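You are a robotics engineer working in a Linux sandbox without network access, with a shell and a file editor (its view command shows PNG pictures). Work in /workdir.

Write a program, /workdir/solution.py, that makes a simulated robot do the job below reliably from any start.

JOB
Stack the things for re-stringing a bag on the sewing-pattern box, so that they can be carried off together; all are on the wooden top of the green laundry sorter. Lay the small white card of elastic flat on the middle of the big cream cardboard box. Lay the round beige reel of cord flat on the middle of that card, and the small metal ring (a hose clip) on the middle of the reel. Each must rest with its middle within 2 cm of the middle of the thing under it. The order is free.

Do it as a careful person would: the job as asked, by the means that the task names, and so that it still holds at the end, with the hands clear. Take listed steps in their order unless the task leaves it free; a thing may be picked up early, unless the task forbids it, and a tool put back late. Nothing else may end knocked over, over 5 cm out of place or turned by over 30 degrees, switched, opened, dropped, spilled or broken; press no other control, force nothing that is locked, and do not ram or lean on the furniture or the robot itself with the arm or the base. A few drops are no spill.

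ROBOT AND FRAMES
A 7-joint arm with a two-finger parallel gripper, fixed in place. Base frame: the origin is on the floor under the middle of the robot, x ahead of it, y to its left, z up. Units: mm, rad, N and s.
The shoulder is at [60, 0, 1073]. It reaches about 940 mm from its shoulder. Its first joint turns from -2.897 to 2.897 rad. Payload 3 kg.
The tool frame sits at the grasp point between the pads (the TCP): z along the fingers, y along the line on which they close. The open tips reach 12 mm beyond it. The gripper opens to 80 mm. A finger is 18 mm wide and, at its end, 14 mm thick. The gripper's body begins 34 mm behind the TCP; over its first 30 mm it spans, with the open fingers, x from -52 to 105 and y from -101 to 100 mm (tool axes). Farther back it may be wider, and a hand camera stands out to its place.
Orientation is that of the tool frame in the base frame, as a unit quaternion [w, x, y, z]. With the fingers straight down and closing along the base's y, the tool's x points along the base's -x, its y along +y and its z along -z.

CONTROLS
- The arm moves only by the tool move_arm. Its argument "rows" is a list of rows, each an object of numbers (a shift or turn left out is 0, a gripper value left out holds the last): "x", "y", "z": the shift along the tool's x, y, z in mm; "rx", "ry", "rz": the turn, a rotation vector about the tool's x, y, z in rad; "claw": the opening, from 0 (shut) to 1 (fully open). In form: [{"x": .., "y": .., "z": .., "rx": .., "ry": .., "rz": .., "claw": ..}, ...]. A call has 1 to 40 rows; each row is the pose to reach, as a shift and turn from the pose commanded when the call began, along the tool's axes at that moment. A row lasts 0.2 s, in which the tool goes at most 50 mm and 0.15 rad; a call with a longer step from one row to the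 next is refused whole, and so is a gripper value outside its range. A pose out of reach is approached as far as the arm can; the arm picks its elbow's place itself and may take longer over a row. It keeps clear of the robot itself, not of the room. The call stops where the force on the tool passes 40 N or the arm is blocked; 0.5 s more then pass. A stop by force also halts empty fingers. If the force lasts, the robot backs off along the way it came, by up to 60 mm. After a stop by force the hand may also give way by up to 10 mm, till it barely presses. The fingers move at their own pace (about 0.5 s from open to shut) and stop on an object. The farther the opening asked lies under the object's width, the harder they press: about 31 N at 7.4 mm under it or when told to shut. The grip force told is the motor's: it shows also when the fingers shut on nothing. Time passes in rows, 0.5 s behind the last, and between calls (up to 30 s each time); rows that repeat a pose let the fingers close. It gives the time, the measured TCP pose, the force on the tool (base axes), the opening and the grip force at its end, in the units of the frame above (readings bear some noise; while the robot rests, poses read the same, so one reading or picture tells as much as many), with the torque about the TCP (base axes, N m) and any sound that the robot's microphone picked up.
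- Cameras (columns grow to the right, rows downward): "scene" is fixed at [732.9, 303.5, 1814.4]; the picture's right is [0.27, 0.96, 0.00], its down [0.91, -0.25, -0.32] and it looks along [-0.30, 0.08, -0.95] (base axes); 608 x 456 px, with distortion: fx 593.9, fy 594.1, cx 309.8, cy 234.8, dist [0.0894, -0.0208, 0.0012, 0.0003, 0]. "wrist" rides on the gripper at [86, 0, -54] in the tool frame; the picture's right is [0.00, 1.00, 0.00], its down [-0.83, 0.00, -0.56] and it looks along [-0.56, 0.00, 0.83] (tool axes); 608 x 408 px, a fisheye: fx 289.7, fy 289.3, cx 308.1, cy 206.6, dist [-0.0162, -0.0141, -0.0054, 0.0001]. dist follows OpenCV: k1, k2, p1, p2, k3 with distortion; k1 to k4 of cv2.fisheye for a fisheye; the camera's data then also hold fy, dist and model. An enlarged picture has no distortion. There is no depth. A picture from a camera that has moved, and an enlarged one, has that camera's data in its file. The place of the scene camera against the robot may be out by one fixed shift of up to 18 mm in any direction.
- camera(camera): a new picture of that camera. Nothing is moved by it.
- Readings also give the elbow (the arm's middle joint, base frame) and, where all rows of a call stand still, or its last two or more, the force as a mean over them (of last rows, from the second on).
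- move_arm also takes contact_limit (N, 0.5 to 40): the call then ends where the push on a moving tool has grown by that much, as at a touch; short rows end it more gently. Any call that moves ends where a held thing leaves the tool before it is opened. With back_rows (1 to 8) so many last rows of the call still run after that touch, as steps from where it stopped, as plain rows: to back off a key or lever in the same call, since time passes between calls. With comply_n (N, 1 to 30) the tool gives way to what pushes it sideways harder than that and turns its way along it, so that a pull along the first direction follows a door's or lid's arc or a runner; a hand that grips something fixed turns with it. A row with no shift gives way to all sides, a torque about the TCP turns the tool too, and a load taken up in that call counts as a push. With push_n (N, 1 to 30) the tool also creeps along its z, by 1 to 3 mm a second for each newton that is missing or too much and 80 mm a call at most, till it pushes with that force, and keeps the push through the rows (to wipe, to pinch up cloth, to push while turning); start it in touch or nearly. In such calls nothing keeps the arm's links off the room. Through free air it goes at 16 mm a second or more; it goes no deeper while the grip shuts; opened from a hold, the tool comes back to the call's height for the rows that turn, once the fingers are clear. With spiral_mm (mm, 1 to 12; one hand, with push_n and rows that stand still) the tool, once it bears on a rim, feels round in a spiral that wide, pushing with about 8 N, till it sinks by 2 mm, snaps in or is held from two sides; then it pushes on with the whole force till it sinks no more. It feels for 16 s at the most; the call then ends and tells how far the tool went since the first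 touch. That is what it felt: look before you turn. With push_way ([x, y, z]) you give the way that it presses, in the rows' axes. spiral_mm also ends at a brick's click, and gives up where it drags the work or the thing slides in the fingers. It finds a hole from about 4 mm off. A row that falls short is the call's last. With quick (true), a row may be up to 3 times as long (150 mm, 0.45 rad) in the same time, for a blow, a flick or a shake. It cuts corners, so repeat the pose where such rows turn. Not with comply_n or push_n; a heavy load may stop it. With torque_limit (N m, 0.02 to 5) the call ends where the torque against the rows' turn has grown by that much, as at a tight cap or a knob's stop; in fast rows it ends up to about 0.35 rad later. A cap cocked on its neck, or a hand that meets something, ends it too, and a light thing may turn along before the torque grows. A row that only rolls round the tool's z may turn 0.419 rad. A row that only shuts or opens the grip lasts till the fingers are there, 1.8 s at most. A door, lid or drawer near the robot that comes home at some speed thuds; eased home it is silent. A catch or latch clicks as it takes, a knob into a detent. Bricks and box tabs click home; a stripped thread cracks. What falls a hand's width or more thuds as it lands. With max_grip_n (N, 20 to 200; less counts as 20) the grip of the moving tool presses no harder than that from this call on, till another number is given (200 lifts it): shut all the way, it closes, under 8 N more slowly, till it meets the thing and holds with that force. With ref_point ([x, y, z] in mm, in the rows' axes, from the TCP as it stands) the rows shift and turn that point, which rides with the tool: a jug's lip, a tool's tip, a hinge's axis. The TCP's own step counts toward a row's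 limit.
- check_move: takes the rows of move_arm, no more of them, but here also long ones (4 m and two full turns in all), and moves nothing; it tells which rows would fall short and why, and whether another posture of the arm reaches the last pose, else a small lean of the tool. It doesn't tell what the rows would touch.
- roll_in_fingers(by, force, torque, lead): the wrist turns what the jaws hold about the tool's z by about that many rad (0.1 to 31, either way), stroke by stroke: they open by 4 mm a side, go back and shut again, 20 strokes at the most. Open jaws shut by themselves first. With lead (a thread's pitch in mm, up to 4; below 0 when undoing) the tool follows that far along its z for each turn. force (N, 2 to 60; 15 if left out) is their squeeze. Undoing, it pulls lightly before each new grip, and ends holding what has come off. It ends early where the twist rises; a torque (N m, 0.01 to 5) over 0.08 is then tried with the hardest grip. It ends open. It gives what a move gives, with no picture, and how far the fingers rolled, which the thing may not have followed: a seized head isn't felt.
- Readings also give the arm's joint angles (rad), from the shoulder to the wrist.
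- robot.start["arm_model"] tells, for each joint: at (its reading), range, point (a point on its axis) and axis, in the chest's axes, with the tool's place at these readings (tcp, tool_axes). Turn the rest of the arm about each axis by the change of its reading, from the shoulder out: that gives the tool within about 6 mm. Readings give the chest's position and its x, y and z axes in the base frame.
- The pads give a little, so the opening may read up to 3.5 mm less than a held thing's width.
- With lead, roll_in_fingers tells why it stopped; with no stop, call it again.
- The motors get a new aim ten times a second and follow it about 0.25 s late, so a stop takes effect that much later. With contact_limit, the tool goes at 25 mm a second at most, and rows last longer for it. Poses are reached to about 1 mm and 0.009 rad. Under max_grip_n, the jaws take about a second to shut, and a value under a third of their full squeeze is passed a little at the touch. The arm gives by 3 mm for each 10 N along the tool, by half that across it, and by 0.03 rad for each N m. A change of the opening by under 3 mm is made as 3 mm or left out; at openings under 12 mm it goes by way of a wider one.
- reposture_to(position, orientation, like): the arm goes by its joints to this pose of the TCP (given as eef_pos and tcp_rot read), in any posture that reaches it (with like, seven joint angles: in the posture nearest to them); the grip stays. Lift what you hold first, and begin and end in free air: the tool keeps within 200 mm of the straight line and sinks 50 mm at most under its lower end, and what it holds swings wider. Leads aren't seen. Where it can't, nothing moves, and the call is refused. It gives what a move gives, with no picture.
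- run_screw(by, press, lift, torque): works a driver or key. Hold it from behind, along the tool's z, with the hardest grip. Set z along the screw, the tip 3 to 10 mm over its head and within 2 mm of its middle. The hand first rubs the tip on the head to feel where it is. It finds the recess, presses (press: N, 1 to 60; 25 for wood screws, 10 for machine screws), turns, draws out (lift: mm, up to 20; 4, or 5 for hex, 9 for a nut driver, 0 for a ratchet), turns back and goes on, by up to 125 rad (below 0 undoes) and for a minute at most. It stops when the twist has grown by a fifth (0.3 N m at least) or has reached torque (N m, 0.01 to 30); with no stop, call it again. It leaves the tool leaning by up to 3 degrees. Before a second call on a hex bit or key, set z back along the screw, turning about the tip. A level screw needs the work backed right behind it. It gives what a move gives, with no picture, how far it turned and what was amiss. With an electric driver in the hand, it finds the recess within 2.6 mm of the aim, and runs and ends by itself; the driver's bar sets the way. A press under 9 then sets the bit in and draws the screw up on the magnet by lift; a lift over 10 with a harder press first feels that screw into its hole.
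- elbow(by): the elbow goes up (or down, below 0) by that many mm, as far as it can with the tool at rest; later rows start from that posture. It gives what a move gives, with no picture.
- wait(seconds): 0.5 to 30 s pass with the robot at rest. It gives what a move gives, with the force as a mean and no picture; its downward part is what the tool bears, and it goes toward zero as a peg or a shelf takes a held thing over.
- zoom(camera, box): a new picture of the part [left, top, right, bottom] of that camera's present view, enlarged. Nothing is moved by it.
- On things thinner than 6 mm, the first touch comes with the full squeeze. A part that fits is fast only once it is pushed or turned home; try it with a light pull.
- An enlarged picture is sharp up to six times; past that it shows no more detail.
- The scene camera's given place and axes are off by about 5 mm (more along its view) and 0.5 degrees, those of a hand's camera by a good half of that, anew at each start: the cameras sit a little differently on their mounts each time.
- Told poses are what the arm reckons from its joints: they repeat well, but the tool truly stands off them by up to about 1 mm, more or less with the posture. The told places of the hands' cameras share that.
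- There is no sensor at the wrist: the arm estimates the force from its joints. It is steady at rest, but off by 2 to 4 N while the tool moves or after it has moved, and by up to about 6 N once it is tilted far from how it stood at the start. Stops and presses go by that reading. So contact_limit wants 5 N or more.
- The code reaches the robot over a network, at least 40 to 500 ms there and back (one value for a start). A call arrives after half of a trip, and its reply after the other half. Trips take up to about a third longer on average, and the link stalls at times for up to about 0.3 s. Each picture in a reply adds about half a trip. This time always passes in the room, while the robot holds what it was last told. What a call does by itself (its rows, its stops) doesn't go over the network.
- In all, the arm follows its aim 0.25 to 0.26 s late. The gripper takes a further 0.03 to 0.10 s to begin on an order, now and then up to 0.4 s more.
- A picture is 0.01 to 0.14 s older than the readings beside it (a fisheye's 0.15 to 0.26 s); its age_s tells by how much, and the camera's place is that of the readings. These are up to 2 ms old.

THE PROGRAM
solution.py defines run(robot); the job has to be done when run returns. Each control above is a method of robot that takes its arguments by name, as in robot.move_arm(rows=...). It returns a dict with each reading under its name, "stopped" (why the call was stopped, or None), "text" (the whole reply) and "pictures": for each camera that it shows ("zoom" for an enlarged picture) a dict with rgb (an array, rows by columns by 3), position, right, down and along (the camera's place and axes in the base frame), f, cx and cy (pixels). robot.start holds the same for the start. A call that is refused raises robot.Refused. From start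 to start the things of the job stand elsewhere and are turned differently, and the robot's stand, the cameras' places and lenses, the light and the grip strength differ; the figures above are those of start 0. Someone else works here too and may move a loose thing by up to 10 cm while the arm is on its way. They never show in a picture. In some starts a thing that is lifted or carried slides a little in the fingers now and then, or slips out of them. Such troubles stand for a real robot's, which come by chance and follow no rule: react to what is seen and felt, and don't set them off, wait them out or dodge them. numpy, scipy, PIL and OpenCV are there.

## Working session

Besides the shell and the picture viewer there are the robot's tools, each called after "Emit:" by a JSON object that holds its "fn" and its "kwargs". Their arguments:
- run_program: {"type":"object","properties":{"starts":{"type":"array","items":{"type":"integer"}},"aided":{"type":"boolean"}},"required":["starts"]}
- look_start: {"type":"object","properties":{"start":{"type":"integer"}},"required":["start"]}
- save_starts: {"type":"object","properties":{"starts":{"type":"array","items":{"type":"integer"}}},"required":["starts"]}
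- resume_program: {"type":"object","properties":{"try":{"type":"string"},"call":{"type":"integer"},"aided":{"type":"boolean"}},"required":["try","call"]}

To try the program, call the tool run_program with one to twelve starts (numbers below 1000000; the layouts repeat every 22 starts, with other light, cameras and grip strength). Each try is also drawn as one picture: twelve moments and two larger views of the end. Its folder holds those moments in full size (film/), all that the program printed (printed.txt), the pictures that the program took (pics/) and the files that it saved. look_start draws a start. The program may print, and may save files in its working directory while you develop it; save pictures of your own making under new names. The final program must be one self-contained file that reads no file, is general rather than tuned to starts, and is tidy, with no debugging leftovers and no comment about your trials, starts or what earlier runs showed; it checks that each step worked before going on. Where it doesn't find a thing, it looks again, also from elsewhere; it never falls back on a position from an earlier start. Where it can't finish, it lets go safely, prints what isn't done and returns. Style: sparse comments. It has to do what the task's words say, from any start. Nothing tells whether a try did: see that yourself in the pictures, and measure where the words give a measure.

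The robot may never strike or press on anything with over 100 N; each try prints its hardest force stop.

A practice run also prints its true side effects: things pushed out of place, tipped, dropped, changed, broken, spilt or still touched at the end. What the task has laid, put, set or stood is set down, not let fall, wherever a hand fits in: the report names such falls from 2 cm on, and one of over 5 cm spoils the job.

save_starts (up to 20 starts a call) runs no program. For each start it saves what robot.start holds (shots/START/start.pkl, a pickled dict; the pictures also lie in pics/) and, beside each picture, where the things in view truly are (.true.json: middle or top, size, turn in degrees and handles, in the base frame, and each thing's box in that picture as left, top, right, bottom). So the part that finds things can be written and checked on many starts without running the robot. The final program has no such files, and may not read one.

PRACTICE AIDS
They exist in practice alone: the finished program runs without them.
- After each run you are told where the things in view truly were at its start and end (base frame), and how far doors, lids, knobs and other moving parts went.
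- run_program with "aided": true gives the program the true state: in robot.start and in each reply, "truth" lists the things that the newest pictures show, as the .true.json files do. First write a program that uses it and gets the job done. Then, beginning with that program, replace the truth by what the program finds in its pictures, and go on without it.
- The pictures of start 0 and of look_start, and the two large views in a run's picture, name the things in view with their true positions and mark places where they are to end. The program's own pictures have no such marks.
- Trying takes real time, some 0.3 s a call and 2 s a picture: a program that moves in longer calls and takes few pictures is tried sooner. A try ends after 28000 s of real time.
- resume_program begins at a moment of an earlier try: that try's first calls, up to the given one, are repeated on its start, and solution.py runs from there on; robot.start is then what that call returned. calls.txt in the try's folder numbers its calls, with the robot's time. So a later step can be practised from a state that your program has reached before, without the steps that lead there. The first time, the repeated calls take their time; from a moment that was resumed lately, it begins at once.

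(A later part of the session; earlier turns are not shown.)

```bash
cd /workdir && wc -l src/*.py && cat build.sh && cat src/a_vision.py
```

```text
  533 src/a_vision.py
  152 src/b_arm.py
  305 src/c_plan.py
  423 src/d_job.py
   17 src/x_drag.py
   27 src/x_drop.py
   25 src/x_wall.py
   75 src/z_debug.py
 1557 total
#!/bin/bash
cd /workdir
cat src/a_vision.py src/b_arm.py src/c_plan.py src/d_job.py > main.py
case $1 in
 final) cp main.py solution.py;;
 truth) (cat main.py; echo "OVERRIDE=True"; cat src/z_debug.py $2) > solution.py;;
 *) (cat main.py; echo "OVERRIDE=False"; cat src/z_debug.py $2) > solution.py;;
esac
python3 -c "import solution"
"""Stack the card of elastic, the reel of cord and the hose clip on the sewing-pattern box.

The scene camera gives rough places and the wrist camera exact ones. A hand pose is
[x, y, z, heading, lean]: the wrist camera looks along the heading, and a positive lean
swings the fingertips that way. Lengths are in mm, angles in rad.
"""
import copy
import itertools
from dataclasses import dataclass, replace

import cv2
import numpy as np
from scipy import ndimage
from scipy.optimize import least_squares
from scipy.spatial.transform import Rotation

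BOX, CARD, REEL, CLIP, DISH = "pattern box", "card of elastic", "reel of cord", "hose clip", "dish"
STACK = [BOX, CARD, REEL, CLIP]

SORTER_HEIGHT = 868.0
SORTER_DEPTH = 411.0
WALL_GAP = 3.0
CARTON_HEIGHT = 160.0
CARTON_BAND = 26.0  # the purple cartons have a pale band at their foot


class Trouble(Exception):
    """A step did not work."""


class Lost(Trouble):
    """A thing cannot be found or got at, so that trying again is of no use."""


def unit(angle):
    return np.stack([np.cos(angle), np.sin(angle)], -1)


def turned(xy, angle):
    c, s = np.cos(angle), np.sin(angle)
    return np.stack([c * xy[..., 0] - s * xy[..., 1], s * xy[..., 0] + c * xy[..., 1]], -1)


def at_height(xy, z):
    return np.concatenate([xy, np.broadcast_to(z, xy.shape[:-1])[..., None]], -1)


def square_grid(centre, half, step):
    ticks = np.arange(-round(half / step), round(half / step) + 1) * step
    return np.stack(np.meshgrid(ticks, ticks), -1) + centre


def combinations(*axes):
    return np.array(list(itertools.product(*axes)), float)


def length(v):
    return np.linalg.norm(v, axis=-1)


# ---------------------------------------------------------------- the things

def line(a, b, z, count):
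    """Edge points (x, y, z, nx, ny) from a to b; the normal points to the brighter, left side."""
    a, b = np.array(a, float), np.array(b, float)
    points = a + (b - a) * ((np.arange(count) + 0.5) / count)[:, None]
    return np.hstack([at_height(points, z), np.tile(turned(b - a, np.pi / 2) / length(b - a), (count, 1))])


def rectangle(left, right, low, high, z, spacing, inside):
    corners = np.array([(left, low), (right, low), (right, high), (left, high)], float)[::inside]
    return np.vstack([line(a, b, z, max(1, round(length(b - a) / spacing)))
                      for a, b in zip(corners, np.roll(corners, -1, 0))])


def ellipse(centre, radii, z, count, inside):
    rays = unit(np.arange(count) * 2 * np.pi / count)
    normals = -inside * rays / radii
    return np.hstack([at_height(centre + rays * radii, z), normals / length(normals)[:, None]])


# Tones, as weights of the logarithms of red, green and blue.
BLUE, RED = (0.0, 0.0, 1.0), (1.0, 0.0, 0.0)
WHITENESS = (-1.0, -1.5, 2.5)
PALENESS = (-0.7, 0.0, 1.7)
CREAMINESS = (-1.0, 2.0, 0.0)
WOODINESS = (1.0, 0.0, -1.0)
PURPLENESS = (0.3, -1.0, 0.7)
BRIGHT, DARK = 1, -1


@dataclass(frozen=True)
class Mark:
    """Edges that show in one tone; unsigned ones may be brighter on either side."""
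    edges: np.ndarray
    tone: tuple = BLUE
    signed: bool = True


@dataclass(frozen=True)
class Shape:
    half: tuple
    height: float
    round: bool
    marks: list = ()
    step: float = 1.0  # of the grid on which it is searched for
    yaws: tuple = (0.0,)
    enough: float = 0.55


CARD_PLATE = 5.6  # height of the card itself, where it sticks out of the elastic
CARD_END = np.vstack([line((25, 26), (25, 42), CARD_PLATE, 5), line((25, 42.5), (-25, 42.5), CARD_PLATE, 16),
                      line((-25, 42), (-25, 26), CARD_PLATE, 5)])
CARD_SIDE = line((26.3, -22), (26.3, 22), CARD_PLATE, 10)
HALF_TURN = (-1, -1, 1, -1, -1)
SHAPES = {
    BOX: Shape((110, 80), 70, False, [
        Mark(np.vstack([rectangle(-110, 110, -57.6, 80, 70, 10, BRIGHT),
                        rectangle(-72.6, 72.6, 48, 72, 70, 10, DARK),
                        ellipse((0, -35.2), (30.8, 19.2), 70, 32, DARK)]))],
        5.0, np.radians(range(0, 360, 4)), enough=0.76),
    CARD: Shape((26.5, 42.5), 10, False, [
        Mark(np.vstack([CARD_END, CARD_END * HALF_TURN, CARD_SIDE, CARD_SIDE * HALF_TURN]), PALENESS)],
        2.0, np.radians(range(0, 180, 5)), enough=0.76),
    REEL: Shape((32, 32), 20, True, [
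        Mark(np.vstack([ellipse((0, 0), (22.2, 22.2), 20, 48, DARK),
                        ellipse((0, 0), (4.8, 4.8), 20, 16, DARK)]), PALENESS),
        Mark(ellipse((0, 0), (31.7, 31.7), 20, 36, BRIGHT), PALENESS, signed=False)], 1.5),
    CLIP: Shape((13.2, 13.2), 9, True, [
        Mark(np.vstack([ellipse((0, 0), (13.1, 13.1), 9, 48, BRIGHT),
                        ellipse((0, 0), (11.7, 11.7), 9, 48, DARK)]), PALENESS)], 0.6),
    DISH: Shape((55, 55), 24, True, [Mark(ellipse((0, 0), (54.5, 54.5), 24, 60, BRIGHT))], 3.0),
}
# From afar the clip's thin rim is lost, and it shows as a dark spot.
CLIP_SPOT = replace(SHAPES[CLIP], marks=[Mark(ellipse((0, 0), (12.5, 12.5), 5, 32, DARK), RED)], step=2.0)
CARD_ON_LID = replace(SHAPES[CARD], enough=0.55, marks=[
    Mark(rectangle(-26, 26, -24.5, 24.5, 7.5, 5, BRIGHT), WHITENESS),
    Mark(np.vstack([CARD_END, CARD_END * HALF_TURN]), signed=False)])
REEL_UNDERSIDE = replace(SHAPES[REEL], enough=0.6, marks=[
    Mark(ellipse((0, 0), (4.8, 4.8), 20, 24, DARK)),
    Mark(ellipse((0, 0), (31.7, 31.7), 20, 48, BRIGHT), signed=False)])
ON_EDGE = {CARD: Shape((26.5, 22), 72, False), REEL: Shape((32, 10), 64, False), CLIP: Shape((13.2, 4.5), 26, False)}


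@dataclass
class Block:
    """An upright prism with a rounded rectangle for its plan."""
    xy: np.ndarray
    yaw: float
    half: tuple
    top: float
    rounding: float = 0.0

    def beside(self, xy):
        d = np.abs(turned(xy - self.xy, -self.yaw)) - self.half + self.rounding
        return length(np.maximum(d, 0)) + np.minimum(d.max(-1), 0) - self.rounding

    def distance(self, points):
        side, over = self.beside(points[..., :2]), points[..., 2] - self.top
        return np.where((side > 0) & (over > 0), np.hypot(side, over), np.maximum(side, over))

    def hull(self, margin=0.0, foot=SORTER_HEIGHT):
        rim = unit(np.arange(24) * np.pi / 12)
        if not self.rounding:
            rim /= np.abs(rim).max(1, keepdims=True)
        rim = self.xy + turned(rim * np.add(self.half, margin), self.yaw)
        return np.vstack([at_height(rim, foot), at_height(rim, self.top)])


@dataclass
class Thing:
    name: str
    xy: np.ndarray
    foot: float
    yaw: float = 0.0
    score: float = 0.0  # by how much it matched better than needed
    on_edge: bool = False

    @property
    def shape(self):
        return (ON_EDGE if self.on_edge else SHAPES)[self.name]

    @property
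    def top(self):
        return self.foot + self.shape.height

    @property
    def block(self):
        return Block(self.xy, self.yaw, self.shape.half, self.top, self.shape.half[0] * self.shape.round)

    def hull(self, margin=0.0):
        return self.block.hull(margin, self.foot)


@dataclass
class Worktop:
    """The sorter's top as a strip; the heading points across it, to the wall."""
    heading: float
    front: float

    def depth(self, xy):
        return xy @ unit(self.heading) - self.front

    def along(self, xy):
        return xy @ unit(self.heading + np.pi / 2)

    def point(self, depth, along):
        return turned(np.stack([self.front + depth, along], -1), self.heading)

    def holds(self, xy, margin=0.0):
        return np.abs(self.depth(xy) - SORTER_DEPTH / 2) < SORTER_DEPTH / 2 - margin


# ---------------------------------------------------------------- seeing

class View:
    """A picture with its camera, and a mask of the pixels that can be trusted."""

    def __init__(self, picture):
        self.lens = picture
        self.position = np.array(picture["position"], float)
        self.axes = np.array([picture[k] for k in ("right", "down", "along")], float)
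        self.rgb = np.asarray(picture["rgb"], np.float32)
        self.tones = {}
        self.open = np.ones(self.rgb.shape[:2], np.uint8)
        if picture.get("model") == "fisheye":
            v, u = np.indices(self.open.shape)
            self.open[np.hypot(u - picture["cx"], v - picture["cy"]) > 0.49 * self.open.shape[1]] = 0

    def pixels(self, points):
        x, y, z = np.moveaxis((points - self.position) @ self.axes.T, -1, 0)
        lens, k = self.lens, self.lens.get("dist")
        if lens.get("model") == "fisheye":
            r = np.hypot(x, y) + 1e-9
            t = np.minimum(np.arctan2(r, z), 1.5)
            s = t * (1 + k[0] * t ** 2 + k[1] * t ** 4 + k[2] * t ** 6 + k[3] * t ** 8) / r
            a, b = x * s, y * s
        else:
            z = np.maximum(z, 1e-3)
            a, b = np.clip(x / z, -5, 5), np.clip(y / z, -5, 5)
            if k is not None:
                r = np.minimum(a * a + b * b, 2.0)
                s = 1 + k[0] * r + k[1] * r ** 2 + k[4] * r ** 3
                a, b = (a * s + 2 * k[2] * a * b + k[3] * (r + 2 * a * a),
                        b * s + 2 * k[3] * a * b + k[2] * (r + 2 * b * b))
        return np.stack([lens["cx"] + lens["f"] * a, lens["cy"] + lens.get("fy", lens["f"]) * b],
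                        -1).astype(np.float32)

    def remounted(self, shift, turn=(0, 0, 0)):
        view = copy.copy(self)
        view.position, view.axes = self.position + shift, Rotation.from_rotvec(turn).apply(self.axes)
        return view

    def pixel_size(self, point):
        return length(point - self.position) / self.lens["f"]

    def without(self, bodies):
        """The same view with these convex bodies, each a set of points, masked out."""
        view = copy.copy(self)
        view.open = self.open.copy()
        for points in bodies:
            if ((points - self.position) @ self.axes[2]).max() > 0:
                cv2.fillConvexPoly(view.open, cv2.convexHull(np.round(self.pixels(points)).astype(np.int32)), 0)
        return view

    def shows(self, pixels):
        return cv2.remap(self.open, pixels, None, cv2.INTER_NEAREST)

    def tone(self, weights, blur):
        blur = round(float(np.clip(blur, 0.5, 5)) * 4) / 4
        if (weights, blur) not in self.tones:
            self.tones[weights, blur] = np.log(cv2.GaussianBlur(self.rgb, (0, 0), blur) + 8) @ np.float32(weights)
        return self.tones[weights, blur]

    def slopes(self, weights, grid, z):
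        """The tone's gradient over a level grid, softly normalised, and where it is known."""
        points = at_height(grid, z)
        step = length(grid[0, 1] - grid[0, 0])
        pixels = self.pixels(points)
        tone = self.tone(weights, 0.4 * step / self.pixel_size(points.mean((0, 1))))
        flat = cv2.GaussianBlur(sample(tone, pixels), (0, 0), 0.7)
        known = cv2.erode(self.shows(pixels), np.ones((3, 3), np.uint8)).astype(np.float32)
        slope = np.stack(np.gradient(flat)[::-1], -1)
        return slope * (known / np.hypot(length(slope), 0.04))[..., None], known


def sample(image, pixels):
    return cv2.remap(image, pixels, None, cv2.INTER_LINEAR, borderMode=cv2.BORDER_REPLICATE)


def pattern_search(score, start, steps, rounds):
    """Maximise a vectorised score by trying all neighbours and halving the steps."""
    moves = combinations(*[(0, -s, s) if s else (0,) for s in steps])
    best = np.array(start, float)
    for _ in range(rounds):
        scores = score(best + moves)
        best = best + moves[scores.argmax()]
        if scores.argmax() == 0:
            moves = moves / 2
    return best, float(scores.max())


LEAST_SHOWN = 0.4
TILT_DOUBT = 0.08


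def doubled(vectors):
    """Vectors with their angles doubled, so that opposite ones become equal."""
    x, y = vectors[..., 0], vectors[..., 1]
    return np.stack([x * x - y * y, 2 * x * y], -1)


def candidates(view, shape, foot, centre, radius, allowed, count):
    """The level poses on a grid where the shape's edges fit best."""
    edges = np.vstack([mark.edges for mark in shape.marks])
    pad = int(length(edges[:, :2]).max() / shape.step) + 2
    grid = square_grid(centre, radius + pad * shape.step, shape.step)
    fields = []
    for mark in shape.marks:
        slope, known = view.slopes(mark.tone, grid, foot + mark.edges[0, 2])
        fields.append(slope if mark.signed else doubled(slope))
    grid = grid[pad:-pad, pad:-pad]

    def correlate(field, points, values):
        kernel = np.zeros((2 * pad + 1, 2 * pad + 1) + field.shape[2:], np.float32)
        u, v = np.round(points / shape.step).astype(int).T + pad
        np.add.at(kernel, (v, u), values / len(edges))
        return cv2.matchTemplate(field, kernel, cv2.TM_CCORR)

    best, best_yaw = np.zeros(grid.shape[:2], np.float32), np.zeros(grid.shape[:2])
    for yaw in shape.yaws:
        fit = 0
        for mark, field in zip(shape.marks, fields):
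            normals = turned(mark.edges[:, 3:], yaw)
            fit += correlate(field, turned(mark.edges, yaw), normals if mark.signed else doubled(normals))
        fit /= np.sqrt(np.maximum(correlate(known, turned(edges, yaw), 1.0), LEAST_SHOWN))
        best_yaw[fit > best] = yaw
        best = np.maximum(best, fit)
    peaks = (best == ndimage.maximum_filter(best, 7)) & (best > 0.15)
    peaks[peaks] = allowed(grid[peaks])
    return [(*grid[peaks][i], foot, best_yaw[peaks][i], 0, 0) for i in np.argsort(-best[peaks])[:count]]


def edge_fit(view, shape, poses, gap, blur):
    """For each pose (x, y, foot, yaw, two tilts): how well the edges in sight show, from -1 to 1."""
    axes = Rotation.from_euler("ZYX", poses[:, 3:]).as_matrix().transpose(0, 2, 1)
    origins = at_height(poses[:, :2], poses[:, 2] + length(axes[:, :2, 2] * shape.half))[:, None]
    fits, shown = [], []
    for mark in shape.marks:
        ahead, left, behind, right = [
            view.pixels(origins + (mark.edges[:, :3] + at_height(gap * turned(mark.edges[:, 3:], way), 0.0)) @ axes)
            for way in np.arange(4) * np.pi / 2]
        tone = view.tone(mark.tone, blur)
        across = sample(tone, ahead) - sample(tone, behind)
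        along = sample(tone, left) - sample(tone, right)
        rise = across if mark.signed else np.abs(across) - np.abs(along)
        shown.append(view.shows(ahead) & view.shows(behind))
        fits.append(shown[-1] * rise / np.sqrt(across ** 2 + 4 * along ** 2 + 0.1 ** 2))
    return np.hstack(fits).mean(1) / np.maximum(np.hstack(shown).mean(1), LEAST_SHOWN)


def refined(view, name, pose, shape, tilted):
    pixel = view.pixel_size(np.add(pose[:3], (0, 0, shape.height)))
    for gap in [2 * shape.step] * tilted + [shape.step, min(shape.step, max(1.5 * pixel, 1.3))]:
        steps = np.r_[1, 1, 0, np.array([not shape.round, 2 * tilted, 2 * tilted]) / max(shape.half)] * gap / 2
        pose, score = pattern_search(lambda p: edge_fit(view, shape, p, gap, 0.5 * gap / pixel), pose, steps, 8)
    return Thing(name, pose[:2], pose[2], pose[3], score - shape.enough - TILT_DOUBT * tilted)


def matches(view, name, foot, centre, radius, allowed=lambda xy: True, shape=None, tilted=False):
    """Places where the thing may lie at this height, the likeliest first."""
    shape = shape or SHAPES[name]
    found = [refined(view, name, pose, shape, tilted)
             for pose in candidates(view, shape, foot, centre, radius, allowed, 3 if tilted else 5)]
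    return sorted(found, key=lambda thing: -thing.score)


LID_GRID = square_grid(np.zeros(2), 108, 1.0)[30:-30]


def lid_darkness(view, box):
    """How much darker than its surroundings each spot of the lid is, and where that shows."""
    pixels = view.pixels(at_height(box.xy + turned(LID_GRID, box.yaw), box.top))
    tone = sample(view.tone(CREAMINESS, 0.75), pixels)
    return ndimage.maximum_filter(tone, 45) - tone, view.shows(pixels) > 0


def lid_print(view, box):
    darkness, shown = lid_darkness(view, box)
    return ndimage.binary_erosion(shown & (darkness > 0.85))


def card_on_lid(view, box, printed):
    """The white card hardly stands out on the lid, so it is also found by the print that it hides."""
    darkness, shown = lid_darkness(view, box)
    keep = printed & shown & (LID_GRID % 2 == 0).all(-1)
    hidden = np.clip((0.75 - darkness[keep]) / 0.15, -1, 1)
    if (hidden > 0).sum() < 12 or view.position[2] < box.top + 60:
        return []
    spots = box.xy + turned(LID_GRID[keep], box.yaw)
    spots += (view.position[:2] - spots) * CARD_PLATE / (view.position[2] - box.top)
    middle = np.median(spots[hidden > 0], 0)
    near = length(spots - middle) < 90
    spots, hidden = spots[near], hidden[near] / max(np.maximum(hidden[near], 0).sum(), 50)

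    def covers(poses):
        inside = np.abs(turned(spots - poses[:, None, :2], -poses[:, 3:4])) < CARD_ON_LID.half
        return inside.all(-1) @ hidden

    poses = combinations(*(middle[:, None] + np.arange(-42, 43, 3)), [box.top], CARD_ON_LID.yaws, [0], [0])
    poses = poses[np.argsort(-np.concatenate([covers(part) for part in np.array_split(poses, 40)]))[:400]]
    blur = 1.0 / view.pixel_size(at_height(middle, box.top))

    def fit(poses):
        return (covers(poses) + edge_fit(view, CARD_ON_LID, poses, 1.8, blur)) / 2

    pose, score = max((pattern_search(fit, pose, (1.5, 1.5, 0, 0.04, 0, 0), 10)
                       for pose in poses[np.argsort(-fit(poses))[:6]]), key=lambda result: result[1])
    return [Thing(CARD, pose[:2], box.top, pose[3], score - CARD_ON_LID.enough)]


def housing_yaw(view, clip):
    """The direction in which the clip's screw housing sticks out."""
    yaws = np.radians(np.arange(0, 360, 4))[:, None]
    patch = turned(combinations(np.linspace(13.8, 16, 4), np.linspace(-4, 4, 7)), yaws)
    paleness = sample(view.tone(PALENESS, 1.0), view.pixels(at_height(clip.xy + patch, clip.top)))
    return float(yaws[paleness.mean(1).argmax(), 0])


def find_on_edge(view, name, worktop, centre):
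    """A thing that stands on its edge, as a lump of sharp outlines of its width on the bare wood."""
    width, height = 2 * ON_EDGE[name].half[0], ON_EDGE[name].height / 2
    grid = square_grid(centre, 170, 1.0)
    pixels = view.pixels(at_height(grid, SORTER_HEIGHT + height))
    behind = grid + (grid - view.position[:2]) * height / (view.position[2] - SORTER_HEIGHT - height)
    bare = ndimage.minimum_filter((view.shows(pixels) > 0) & worktop.holds(behind, 6), 11)
    tone = cv2.GaussianBlur(sample(view.tone(BLUE, 0.5), pixels), (0, 0), 1.0)
    sharp = bare & (np.hypot(*np.gradient(tone - cv2.GaussianBlur(tone, (0, 0), 4.0))) > 0.028)
    groups, count = ndimage.label(ndimage.maximum_filter(sharp, 13))
    found = []
    for group in range(1, count + 1):
        cells = grid[sharp & (groups == group)].astype(np.float32)
        middle, size, degrees = cv2.minAreaRect(cells)
        misfit = np.abs(np.array(size) / (width + 4) - 1)
        if len(cells) > 3 * width and misfit.min() < 0.35 and max(size) < 2 * width:
            found.append(Thing(name, np.array(middle), SORTER_HEIGHT,
                               np.radians(degrees + 90 * misfit.argmin()), on_edge=True))
    return min(found, key=lambda thing: length(thing.xy - centre), default=None)


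def find_worktop(views, centre, headings, fronts):
    """The strip, of the sorter's depth, whose edges best part the wood from its surroundings."""
    grid = square_grid(centre, 600, 3.0)
    slope = np.array([view.slopes(WOODINESS, grid, SORTER_HEIGHT)[0] for view in views])
    strong = length(slope) > 0.3
    grid, slope = np.broadcast_to(grid - centre, slope.shape)[strong], slope[strong]
    bins = np.arange(-900, 901)
    best = (0.0, None)
    for heading in headings:
        across = slope @ unit(heading)
        votes = np.histogram(grid @ unit(heading), bins - 0.5, weights=across ** 3)[0]
        votes = ndimage.gaussian_filter1d(votes, 2.0)
        fit = np.interp(fronts, bins[:-1], votes) - np.interp(fronts + SORTER_DEPTH, bins[:-1], votes)
        if fit.max() > best[0]:
            best = (fit.max(), Worktop(heading, centre @ unit(heading) + fronts[fit.argmax()]))
    return best[1]


def find_cartons(views, worktop, centre):
    """Blocks for the tall purple cartons: places whose foot and top look purple in every view."""
    grid = square_grid(centre, 750, 3.0)
    possible, seen = worktop.holds(grid), False
    for view in views:
        purple = (view.tone(PURPLENESS, 1.2) > 0.25).astype(np.uint8)
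        purple = cv2.morphologyEx(purple & view.open, cv2.MORPH_OPEN, np.ones((3, 3), np.uint8))
        purple = cv2.morphologyEx(purple, cv2.MORPH_CLOSE, np.ones((15, 15), np.uint8))
        purple = cv2.dilate(purple, np.ones((3, 3), np.uint8))
        for height in (CARTON_HEIGHT - 2, CARTON_BAND):
            pixels = view.pixels(at_height(grid, SORTER_HEIGHT + height))
            hit = cv2.remap(purple, pixels, None, cv2.INTER_NEAREST) > 0
            possible &= hit | (view.shows(pixels) == 0)
        seen = seen | hit
    taken = ndimage.binary_opening(possible & seen, np.ones((3, 3)))
    groups, count = ndimage.label(ndimage.binary_dilation(taken, iterations=8))
    blocks = []
    for group in range(1, count + 1):
        cells = grid[taken & (groups == group)].astype(np.float32)
        if len(cells) > 60:
            middle, size, degrees = cv2.minAreaRect(cells)
            blocks.append(Block(np.array(middle), np.radians(degrees), np.array(size) / 2 + 2,
                                SORTER_HEIGHT + CARTON_HEIGHT))
    return blocks


# The outline of a black finger pad as the wrist camera sees it: tool x, y from the pad's face, z.
PAD_OUTLINE = np.array([(8.8, 2.0, 9.7), (8.8, 9.0, 9.7), (8.8, 9.0, -5.5), (-8.8, 9.0, -5.5), (-8.8, 2.0, -5.5)])


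def mounting_error(view, tcp, tool, opening, box):
    """The wrist camera's shift and turn on its mount (tool axes), from the finger pads and the box's lid."""
    share = np.linspace(0.15, 0.85, 8)[:, None]
    pads, pad_ways = [], []
    for side in (-1, 1):
        corners = ((PAD_OUTLINE + (0, opening / 2, 0)) * (1, side, 1))[::side]
        for a, b in zip(corners, corners[1:]):
            pads.append(a + share * (b - a))
            pad_ways.append(np.tile((b - a) / length(b - a), (len(share), 1)))
    pads, pad_ways = tool.apply(np.vstack(pads)) + tcp, tool.apply(np.vstack(pad_ways))
    edges = box.shape.marks[0].edges
    ways = np.vstack([pad_ways, at_height(turned(edges[:, 3:5], box.yaw - np.pi / 2), 0.0)])
    spread = np.array([3, 3, 3, 0.006, 0.006, 0.006, 10, 10, 0.05])

    def project(x, ahead=0.0):
        lid = at_height(box.xy + x[6:8] + turned(edges[:, :2], box.yaw + x[8]), box.top)
        return view.remounted(*tool.apply(x[:6].reshape(2, 3))).pixels(np.vstack([pads, lid]) + ahead * ways)

    x, tone = np.zeros(9), view.tone((0, 0.5, 0.5), 0.7)
    for reach in (14, 6, 3):
        normals = turned(project(x, 1.0) - project(x), -np.pi / 2)
        normals /= length(normals)[:, None]
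        scans = (project(x)[:, None] + normals[:, None] * np.linspace(-reach, reach, 41)[:, None]).astype(np.float32)
        rise = ndimage.gaussian_filter1d(sample(tone, scans), 14 / reach, axis=1, order=1) * 20 / reach
        found = scans[np.arange(len(scans)), rise.argmax(1)]
        clear = (rise.max(1) > 0.05) & ((np.arange(len(scans)) < len(pads)) | view.shows(scans).all(1))

        def misfit(y):
            return np.r_[((project(y * spread) - found) * normals).sum(1)[clear], 0.5 * y]

        fit = least_squares(misfit, x / spread, loss="cauchy", f_scale=reach / 4,
                            jac=lambda y: np.array([misfit(y + d) - misfit(y) for d in 0.02 * np.eye(9)]).T / 0.02)
        x = fit.x * spread
    plausible = np.abs(fit.x).max() < 5 and np.median(np.abs(fit.fun)) < 0.8
    return x[:6].reshape(2, 3) if plausible else None
```

```bash
cd /workdir && cat src/b_arm.py src/c_plan.py
```

```text
# ---------------------------------------------------------------- the arm

FULL_OPENING = 80.0
UPPER_ARM, FOREARM, FOREARM_BEND = 326.6, 392.8, 0.212
WRIST_BACK, WRIST_SIDE = 207.0, 88.0
EASY_STRETCH, MOST_STRETCH = 675.0, 712.0
ROLL_MARGIN = 0.3

# Boxes in the tool frame, as ranges of x, y and z.
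HAND_BODY = [((-23, 23), (-103, 103), (-64, -33)), ((-31, 31), (-102, 104), (-126, -64))]
HAND_FITTINGS = [
    ((-53, -24), (-18, 18), (-82, -41)),
    ((24, 80), (-10, 10), (-98, -66)),
    ((-85, 0), (-90, 0), (-155, -108)),
    ((-45, 45), (-45, 45), (-290, -126)),
]
CAMERA_BODY = ((-12.5, 12.5), (-16, 16), (-24, 0))
CAMERA_PLACE, CAMERA_TILT = (86, 0, -54), Rotation.from_euler("y", -0.595)


def finger_boxes(opening):
    inner = opening / 2
    return [(x, sorted((side * (inner + near), side * (inner + far))), z) for side in (-1, 1)
            for x, near, far, z in (((-9, 9), 0, 15, (-5, 12)), ((-11, 11), 6, 27, (-34, -5)))]


def surface(boxes, spacing):
    points = []
    for box in boxes:
        lattice = combinations(*[np.linspace(a, b, int((b - a) / spacing) + 2) for a, b in box])
        points.append(lattice[(lattice[..., None] == np.array(box)).any((1, 2))])
    return np.vstack(points)


HAND_POINTS = np.vstack([surface(HAND_BODY + HAND_FITTINGS, 12),
                         CAMERA_TILT.apply(surface([CAMERA_BODY], 12)) + CAMERA_PLACE])


def orientation(poses):
    poses = np.asarray(poses)
    return Rotation.from_euler("ZY", np.stack([poses[..., 3], np.pi - poses[..., 4]], -1))


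def carried(poses, points):
    """Points of the tool frame in the base frame, for each pose."""
    return points @ orientation(poses).as_matrix().transpose(0, 2, 1) + poses[:, None, :3]


def raised(pose, by):
    return pose + np.array([0, 0, by, 0, 0])


def tip_depth(lean):
    return 12 * np.cos(lean) + 9 * np.abs(np.sin(lean))


def wrapped(angle, period=2 * np.pi):
    return (angle + period / 2) % period - period / 2


def between(start, end, step, turn):
    count = int(max(length((end - start)[:3]) / step, length((end - start)[3:]) / turn)) + 1
    return np.linspace(start, end, count + 1)[1:]


class Arm:
    """The robot's controls in terms of hand poses, and a model of its reach."""

    def __init__(self, robot):
        self.robot = robot
        self.reading = robot.start
        model = robot.start["arm_model"]
        self.shoulder = np.add(robot.start["chest position"], model["point"][0])
        self.roll_range = np.add(model["range"][-1], (ROLL_MARGIN, -ROLL_MARGIN))

    @property
    def position(self):
        return np.array(self.reading["eef_pos"], float)

    @property
    def rotation(self):
        return Rotation.from_quat(np.roll(self.reading["tcp_rot"], -1))

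    @property
    def opening(self):
        return self.reading["opening"]

    @property
    def pose(self):
        _, y, z = self.rotation.as_matrix().T
        rough = self.bearing(self.position) - self.reading["joint angles"][-1]
        heading = rough + wrapped(np.arctan2(-y[0], y[1]) - rough)
        return np.array([*self.position, heading, np.arctan2(z[:2] @ unit(heading), -z[2])])

    def is_at(self, pose, within, angle):
        miss = np.abs(pose - self.pose)
        return length(miss[:3]) < within and miss[3:].max() < angle

    def grips(self, width):
        return abs(self.opening - width) < 9 and self.reading["gripper_force"] > 3

    def bearing(self, points):
        return np.arctan2(points[..., 1] - self.shoulder[1], points[..., 0] - self.shoulder[0])

    def unwound(self, xy, headings):
        """The same headings, by whole turns nearest to the middle of the last joint's range."""
        middle = self.bearing(xy) - self.roll_range.mean()
        return middle + wrapped(headings - middle)

    def posture(self, poses):
        """The wrist's and the elbow's places and the last joint's angle, with the elbow up."""
        x, y, z = orientation(poses).as_matrix().transpose(2, 0, 1)
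        forward = at_height(unit(self.bearing(poses)), 0.0)
        for _ in range(5):
            side = forward - z * (forward * z).sum(1, keepdims=True)
            side /= length(side)[:, None]
            wrist = poses[:, :3] - WRIST_BACK * z - WRIST_SIDE * side
            span, outward = length(wrist - self.shoulder), unit(self.bearing(wrist))
            fold = np.arccos(np.clip((span ** 2 + FOREARM ** 2 - UPPER_ARM ** 2) / (2 * span * FOREARM), -1, 1))
            pitch = np.arcsin((wrist[:, 2] - self.shoulder[2]) / span) - fold
            forward = at_height(outward * np.cos(pitch - FOREARM_BEND)[:, None], np.sin(pitch - FOREARM_BEND))
        elbow = wrist - FOREARM * at_height(outward * np.cos(pitch)[:, None], np.sin(pitch))
        rough = self.bearing(poses) - poses[:, 3]
        return wrist, elbow, rough + wrapped(np.arctan2((side * y).sum(1), -(side * x).sum(1)) - rough)

    def stretch(self, poses):
        """From shoulder to wrist; endless where the last joint cannot turn so far."""
        wrist, _, roll = self.posture(poses)
        turnable = (roll > self.roll_range[0]) & (roll < self.roll_range[1])
        return np.where(turnable, length(wrist - self.shoulder), np.inf)

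    def rows(self, poses):
        back = self.rotation.inv()
        steps = np.hstack([back.apply(poses[:, :3] - self.position), (back * orientation(poses)).as_rotvec()])
        return [dict(zip(("x", "y", "z", "rx", "ry", "rz"), step.tolist())) for step in steps]

    def follow(self, poses, **limits):
        """Returns why the arm stopped early, or None."""
        for part in np.array_split(poses, len(poses) // 25 + 1):
            self.reading = self.robot.move_arm(rows=self.rows(np.vstack([part, part[-1]])), **limits)
            if self.reading["stopped"]:
                break
        return self.reading["stopped"]

    def move(self, goal, step=40.0, turn=0.12, **limits):
        return self.follow(between(self.pose, goal, step, turn), **limits)

    def set_opening(self, opening, **limits):
        rows = [{"claw": float(np.clip(opening / FULL_OPENING, 0, 1))}] * 3
        self.reading = self.robot.move_arm(rows=rows, **limits)


# ---------------------------------------------------------------- what is known of the room

class World:
    """The latest known places of the things, kept up to date from pictures."""

    def __init__(self):
        self.things = {}
        self.worktop = None
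        self.cartons = []
        self.printed = None
        self.fallen = set()  # these may lie tilted or upside down

    def riders(self, name):
        """The things that rest on this one, directly or not."""
        base = self.things.get(name)
        return [t for t in self.things.values()
                if base and t.foot >= base.top - 1 and base.block.beside(t.xy) < 5]

    def resting_height(self, name, xy):
        height = np.where(self.worktop.holds(xy, -15), SORTER_HEIGHT, 0.0)
        above = [name, DISH] + [rider.name for rider in self.riders(name)]
        for other in self.things.values():
            if name in STACK[1:] and other.name not in above:
                height = np.maximum(height, other.top * (other.block.beside(xy) < 0))
        return height

    def search(self, view, name, centre, radius, shape=None, tilted=False):
        """Matches on the worktop and on whatever the thing could lie on, the likeliest first."""
        clutter = [t.block for t in self.things.values() if t.name == DISH != name] + self.cartons
        slack = 5 * unit(np.arange(4) * np.pi / 2)

        def allowed(foot):
            return lambda xy: np.all([np.any([self.resting_height(name, xy + d) == foot for d in slack], 0)]
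                                     + [block.beside(xy) > 0 for block in clutter], 0)

        found = []
        for foot in np.unique(self.resting_height(name, square_grid(centre, radius, 8.0))):
            if 0 < foot < view.position[2] - 30:
                found += matches(view, name, foot, centre, radius, allowed(foot), shape, tilted)
            if name == CARD and foot == self.things[BOX].top and self.printed is not None and not tilted:
                found += card_on_lid(view, self.things[BOX], self.printed)
        return sorted(found, key=lambda thing: -thing.score)

    def refind(self, view, name, radius, centre=None):
        """Look for a thing, by default round its last place; note and return it if it shows."""
        old, riders = self.things.get(name), self.riders(name)
        view = view.without([rider.hull(2) for rider in riders])
        guises = [(False, None)]
        if name in self.fallen:
            guises = itertools.product((False, True), (None, REEL_UNDERSIDE) if name == REEL else (None,))
        found = []
        for tilted, shape in guises:
            if not any(thing.score > 0.12 for thing in found):
                found += self.search(view, name, old.xy if centre is None else centre, radius, shape, tilted)
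        new = max(found, key=lambda thing: thing.score, default=None)
        if new is None or new.score < 0:
            return None
        self.things[name] = new
        if name == CLIP:
            new.yaw = housing_yaw(view, new)
        if name == BOX:
            for rider in riders:
                turn = new.yaw - old.yaw
                self.things[rider.name] = replace(rider, xy=new.xy + turned(rider.xy - old.xy, turn),
                                                  yaw=rider.yaw + turn)
        return new

    def clip_spots(self, view, centre, radius):
        yield from self.search(view, CLIP, centre, radius, CLIP_SPOT)[:3]
        yield from self.search(view, CLIP, centre, min(radius, NEARBY))[:3]

    def on_edge(self, view, name, centre):
        known = [t.hull(3) for t in self.things.values() if t.name != name] + [c.hull(10) for c in self.cartons]
        return find_on_edge(view.without(known), name, self.worktop, centre)

    def obstacles(self, without):
        wall = Block(self.worktop.point(SORTER_DEPTH + WALL_GAP + 500, 0.0), self.worktop.heading, (500, 5000), 5000)
        return [wall] + self.cartons + [t.block for t in self.things.values() if t.name != without]

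    def can_slide(self, thing, shift):
        """Whether the thing stays on the worktop and meets nothing along this shift."""
        swept = thing.hull()[:, :2] + np.linspace(0, shift, 20)[:, None]
        gaps = [block.beside(swept).min(1) for block in self.obstacles(thing.name)]
        return self.is_inland(thing.xy + shift) and all(gap.min() > min(gap[0] - 1, 6) for gap in gaps)

    def is_inland(self, xy):
        """Well away from the worktop's edges; its ends are known only by what stands on it."""
        ends = [self.worktop.along(block.hull()[:, :2]) for block in self.obstacles(None)[1:]]
        along = self.worktop.along(xy)
        return self.worktop.holds(xy, 45) & (along > np.min(ends) + 40) & (along < np.max(ends) - 40)

    def free_spots(self, thing):
        """Places to put a thing down, the roomy and near ones first."""
        depth, along = combinations(np.arange(70, 260, 30), np.arange(-360, 361, 30)).T
        spots = self.worktop.point(depth, along + self.worktop.along(self.things[BOX].xy))
        room = np.min([block.beside(spots) - (125 if block.top > SORTER_HEIGHT + 35 else 80)
                       for block in self.obstacles(thing.name)], 0)
        merit = 10 * np.minimum(room, 0) - length(spots - thing.xy) + 1e4 * self.is_inland(spots)
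        return spots[np.argsort(-merit)[:20]]


# ---------------------------------------------------------------- planning

TIP_GAP = 1.5
PALM_ROOM = 26.0
HOVER = 75.0
SET_DOWN_HOVER = 35.0
LEAST_CLEARANCE, AMPLE_CLEARANCE = 6.0, 26.0
MOST_COST = 24.0
LEANS = np.radians(np.arange(-45, 31, 5))
TOPPLING_LEAN = 0.5
FINGERTIP_ASIDE = FULL_OPENING / 2 + 7
SAFE_HEIGHT = SORTER_HEIGHT + CARTON_HEIGHT + 45


def approach_opening(thing):
    return min(FULL_OPENING, 2 * thing.shape.half[0] + 22 + 6 * thing.on_edge)


def pinches_elastic(thing, headings):
    """Whether the fingers would stand on the card's ends and close lengthwise, on the elastic alone."""
    return (thing.name == CARD) & (np.abs(wrapped(headings - thing.yaw, np.pi)) < np.pi / 4)


@dataclass
class Hold:
    """A thing as it lay, and the pose in which the hand took it."""
    thing: Thing
    grasp: np.ndarray

    @property
    def ahead(self):
        """From the TCP to the thing's middle; sideways the fingers centre it."""
        return (self.thing.xy - self.grasp[:2]) @ unit(self.grasp[3])

    def at(self, pose):
        return replace(self.thing, xy=pose[:2] + self.ahead * unit(pose[3]),
                       foot=self.thing.foot + pose[2] - self.grasp[2], yaw=self.thing.yaw + pose[3] - self.grasp[3])

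    def poses_to_set(self, xy, foot, headings):
        tcp = at_height(xy - self.ahead * unit(headings), foot + self.grasp[2] - self.thing.foot)
        lean = self.grasp[4] - self.thing.on_edge * np.copysign(TOPPLING_LEAN, self.grasp[4])
        return np.column_stack([tcp, headings, np.full(len(headings), lean)])

    def points(self, margin=0.0):
        return orientation(self.grasp).inv().apply(self.at(self.grasp).hull(margin) - self.grasp[:3])


class Planner:
    """Chooses poses and paths that are in reach and clear of the room."""

    def __init__(self, arm, world):
        self.arm, self.world = arm, world
        self.failed = []  # poses that have been tried in vain

    def clearance(self, poses, opening, without=None, level=0.0, load=None):
        """Least distance to anything; the fingers may come near what is no higher than the level."""
        wrist, elbow, _ = self.arm.posture(poses)
        forearm = np.linspace(wrist, elbow, 6, axis=1)
        hand = carried(poses, HAND_POINTS)
        tips = surface(finger_boxes(opening), 9)
        tips = carried(poses, tips if load is None else np.vstack([tips, load]))
        gaps = [2 * (hand[..., 2].min(1) - SORTER_HEIGHT) - LEAST_CLEARANCE]
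        for block in self.world.obstacles(without):
            gaps.append(block.distance(forearm).min(1) - 70)
            if block.beside(poses[:, :2]).min() < 300:
                gaps.append(block.distance(hand).min(1))
                if block.top > level + 1:
                    gaps.append(block.distance(tips).min(1) + 3)
        return np.min(gaps, 0)

    def room(self, poses, hold):
        return self.clearance(np.atleast_2d(poses), self.arm.opening, load=hold.points() if hold else None).min()

    def cost(self, poses, hover, opening, name, level):
        """How awkward it is to come down to each pose; endless where it cannot be done."""
        stretch = np.maximum(self.arm.stretch(poses), self.arm.stretch(raised(poses, hover)))
        cost = np.full(len(poses), np.inf)
        in_reach = np.flatnonzero(stretch < MOST_STRETCH)
        for start in range(0, len(in_reach), 200):
            part = in_reach[start:start + 200]
            clearance = self.clearance(poses[part], opening, name, level)
            cost[part] = (np.where(clearance < LEAST_CLEARANCE, np.inf, 0)
                          + (np.maximum(AMPLE_CLEARANCE - clearance, 0) / 8) ** 2
                          + (np.maximum(stretch[part] - EASY_STRETCH, 0) / 20) ** 2)
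        return cost + 4 * np.minimum(self.failures(poses), 2)

    def failures(self, poses):
        return sum((np.abs(poses - pose) < (20, 20, 10, 0.3, 0.3)).all(-1) for pose in self.failed)

    def headings(self, xy):
        return self.arm.unwound(xy, self.world.worktop.heading + np.radians(np.arange(0, 360, 10)))

    def set_down(self, hold, xy, foot, heading):
        """The best pose to set the held thing down there, and its cost."""
        poses = hold.poses_to_set(xy, foot, np.r_[heading, self.headings(xy)])
        cost = self.cost(poses, SET_DOWN_HOVER, approach_opening(hold.thing), hold.thing.name, foot)
        cost += 0.3 * np.abs(poses[:, 3] - heading)
        return poses[cost.argmin()], cost.min()

    def grasps(self, thing):
        """Poses in which the fingers would close on the thing, and how little each is liked."""
        headings, ahead, aside = self.headings(thing.xy), [0], [0]
        if not thing.shape.round:
            headings = self.arm.unwound(thing.xy, thing.yaw + np.arange(1, 5, 1 + thing.on_edge) * np.pi / 2)
        if thing.shape is SHAPES[CARD]:
            ahead, aside = [0, -12, 12], [0, -6, 6]
        heading, lean, ahead, aside = combinations(headings, LEANS, ahead, aside).T
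        pinch = pinches_elastic(thing, heading)
        xy = thing.xy + turned(np.column_stack([ahead, aside]), heading)
        z = np.maximum(thing.foot + np.where(pinch, CARD_PLATE, TIP_GAP) + tip_depth(lean), thing.top - PALM_ROOM)
        dislike = (lean / 0.35) ** 2 + (ahead / 12) ** 2 + (aside / 6) ** 2 + pinch * (3 + (lean / 0.2) ** 2)
        if thing.shape is SHAPES[CLIP]:  # the pads should miss the screw housing, or else meet it squarely
            dislike += np.interp(np.degrees(np.abs(wrapped(heading - thing.yaw, np.pi))),
                                 (25, 36, 45, 70, 80, 90), (0, 0.5, 8, 8, 4, 3))
        return np.column_stack([xy, z, heading, lean]), dislike

    def grasp(self, thing, xy, foot):
        """The best pose, or None, to take the thing in so that it can be set down there, and its cost."""
        poses, cost = self.grasps(thing)
        cost += self.cost(poses, HOVER, approach_opening(thing), thing.name, thing.foot)
        cost += 0.3 * np.abs(poses[:, 3] - self.arm.pose[3])
        if length(self.arm.position - at_height(thing.xy, thing.top + HOVER)) < 40:  # hovering: keep this way
            cost += 1.5 * (np.abs(poses[:, 3:] - self.arm.pose[3:]) > (0.09, 0.04)).any(1)
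        best, least = None, MOST_COST
        for lean in sorted(LEANS, key=abs):
            i = np.where(poses[:, 4] == lean, cost, np.inf).argmin()
            if poses[i, 4] == lean and cost[i] < least:
                total = cost[i] + self.set_down(Hold(thing, poses[i]), xy, foot, poses[i, 3])[1]
                if total < least:
                    best, least = poses[i], total
        return best, least

    def presses(self, thing):
        """The best poses, of various headings and leans, with one tip of the open hand on top of the thing."""
        spokes = [(0, 0)] if thing.name == CLIP else [(0, 0), *(18 * unit(thing.yaw + np.arange(6) * np.pi / 3))]
        heading, lean, side, spoke = combinations(self.headings(thing.xy), LEANS, (-1, 1), range(len(spokes))).T
        xy = thing.xy + np.array(spokes)[spoke.astype(int)] + FINGERTIP_ASIDE * unit(heading + side * np.pi / 2)
        poses = np.column_stack([xy, thing.top + tip_depth(lean), heading, lean])
        cost = self.cost(poses, HOVER, FULL_OPENING, thing.name, thing.foot) + (lean / 0.5) ** 2 + 0.5 * (spoke > 0)
        best = cost.reshape(-1, len(spokes)).argmin(1) + np.arange(0, len(cost), len(spokes))
        best = best[np.argsort(cost[best])[:40]]
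        return poses[best], cost[best]

    def slide(self, thing, xy, foot):
        """Two poses between which a fingertip draws the thing to where the hand can take it, or None."""
        presses, press_cost = self.presses(thing)
        options = []
        for distance, way in combinations((30, 60, 100, 150, 210), np.arange(12) * np.pi / 6):
            shift = distance * unit(self.world.worktop.heading + way)
            if len(options) == 6 or not self.world.can_slide(thing, shift):
                continue
            path = [presses + np.r_[part * shift, 0, 0, 0] for part in np.linspace(0, 1, int(distance / 25) + 2)[1:]]
            cost = press_cost + np.max([self.cost(p, HOVER, FULL_OPENING, thing.name, thing.foot) for p in path], 0)
            if np.isfinite(cost.min()):
                grasp, grasp_cost = self.grasp(replace(thing, xy=thing.xy + shift), xy, foot)
                if grasp is not None:
                    options.append((cost.min() / 2 + grasp_cost + distance / 40,
                                    presses[cost.argmin()], path[-1][cost.argmin()]))
        return min(options, key=lambda option: option[0])[1:] if options else None

    def overlook(self, xy, turn=0.0):
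        """A pose above everything from which the wrist camera sees this place well."""
        bearing, worktop = self.arm.bearing(xy), self.world.worktop
        back, aside = combinations(np.arange(0, 400, 20), np.arange(0, 160, 20)).T
        places = xy - back[:, None] * unit(bearing) - aside[:, None] * unit(worktop.heading)
        poses = np.array([(*place, SAFE_HEIGHT, bearing + turn, 0.0) for place in places])
        fine = (self.arm.stretch(poses) < EASY_STRETCH + 20) & (worktop.depth(places) < SORTER_DEPTH - 145)
        return poses[np.where(fine, length(places - xy), 1e4 - back - aside).argmin()]

    def routes(self, start, goal):
        yield [goal]
        worktop, lowest = self.world.worktop, max(start[2], goal[2])
        for z in np.arange(lowest, max(SAFE_HEIGHT + 25, lowest + 1), 25):
            for pull in (0, 50, 100, 160):
                corners = []
                for pose in (start, goal):
                    back = np.clip(worktop.depth(pose[:2]) - 110, 0, pull)
                    corners.append(np.array([*(pose[:2] - back * unit(worktop.heading)), z, *pose[3:]]))
                first, last = corners
                yield [first, last, goal]
                yield [first, np.r_[first[:3], last[3:]], last, goal]
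                yield [raised(start, z - start[2]), np.r_[last[:3], first[3:]], last, goal]

    def route(self, goal, hold):
        """Corners of the lowest way to the goal that keeps clear of everything."""
        start = self.arm.pose
        ends = np.array([start, goal])
        wanted = min(self.room(ends, hold) - 2, 20)
        reach = max(self.arm.stretch(ends).max() + 1, MOST_STRETCH)
        best, widest = None, min(wanted, 3)
        for corners in self.routes(start, goal):
            poses = np.vstack([between(a, b, 15, 0.12) for a, b in zip([start] + corners, corners)])
            if self.arm.stretch(poses).max() > reach:
                continue
            room = self.room(poses, hold)
            if room >= wanted:
                return corners
            if room > widest:
                best, widest = corners, room
        if best is None:
            raise Trouble("there is no clear way for the hand")
        return best
```

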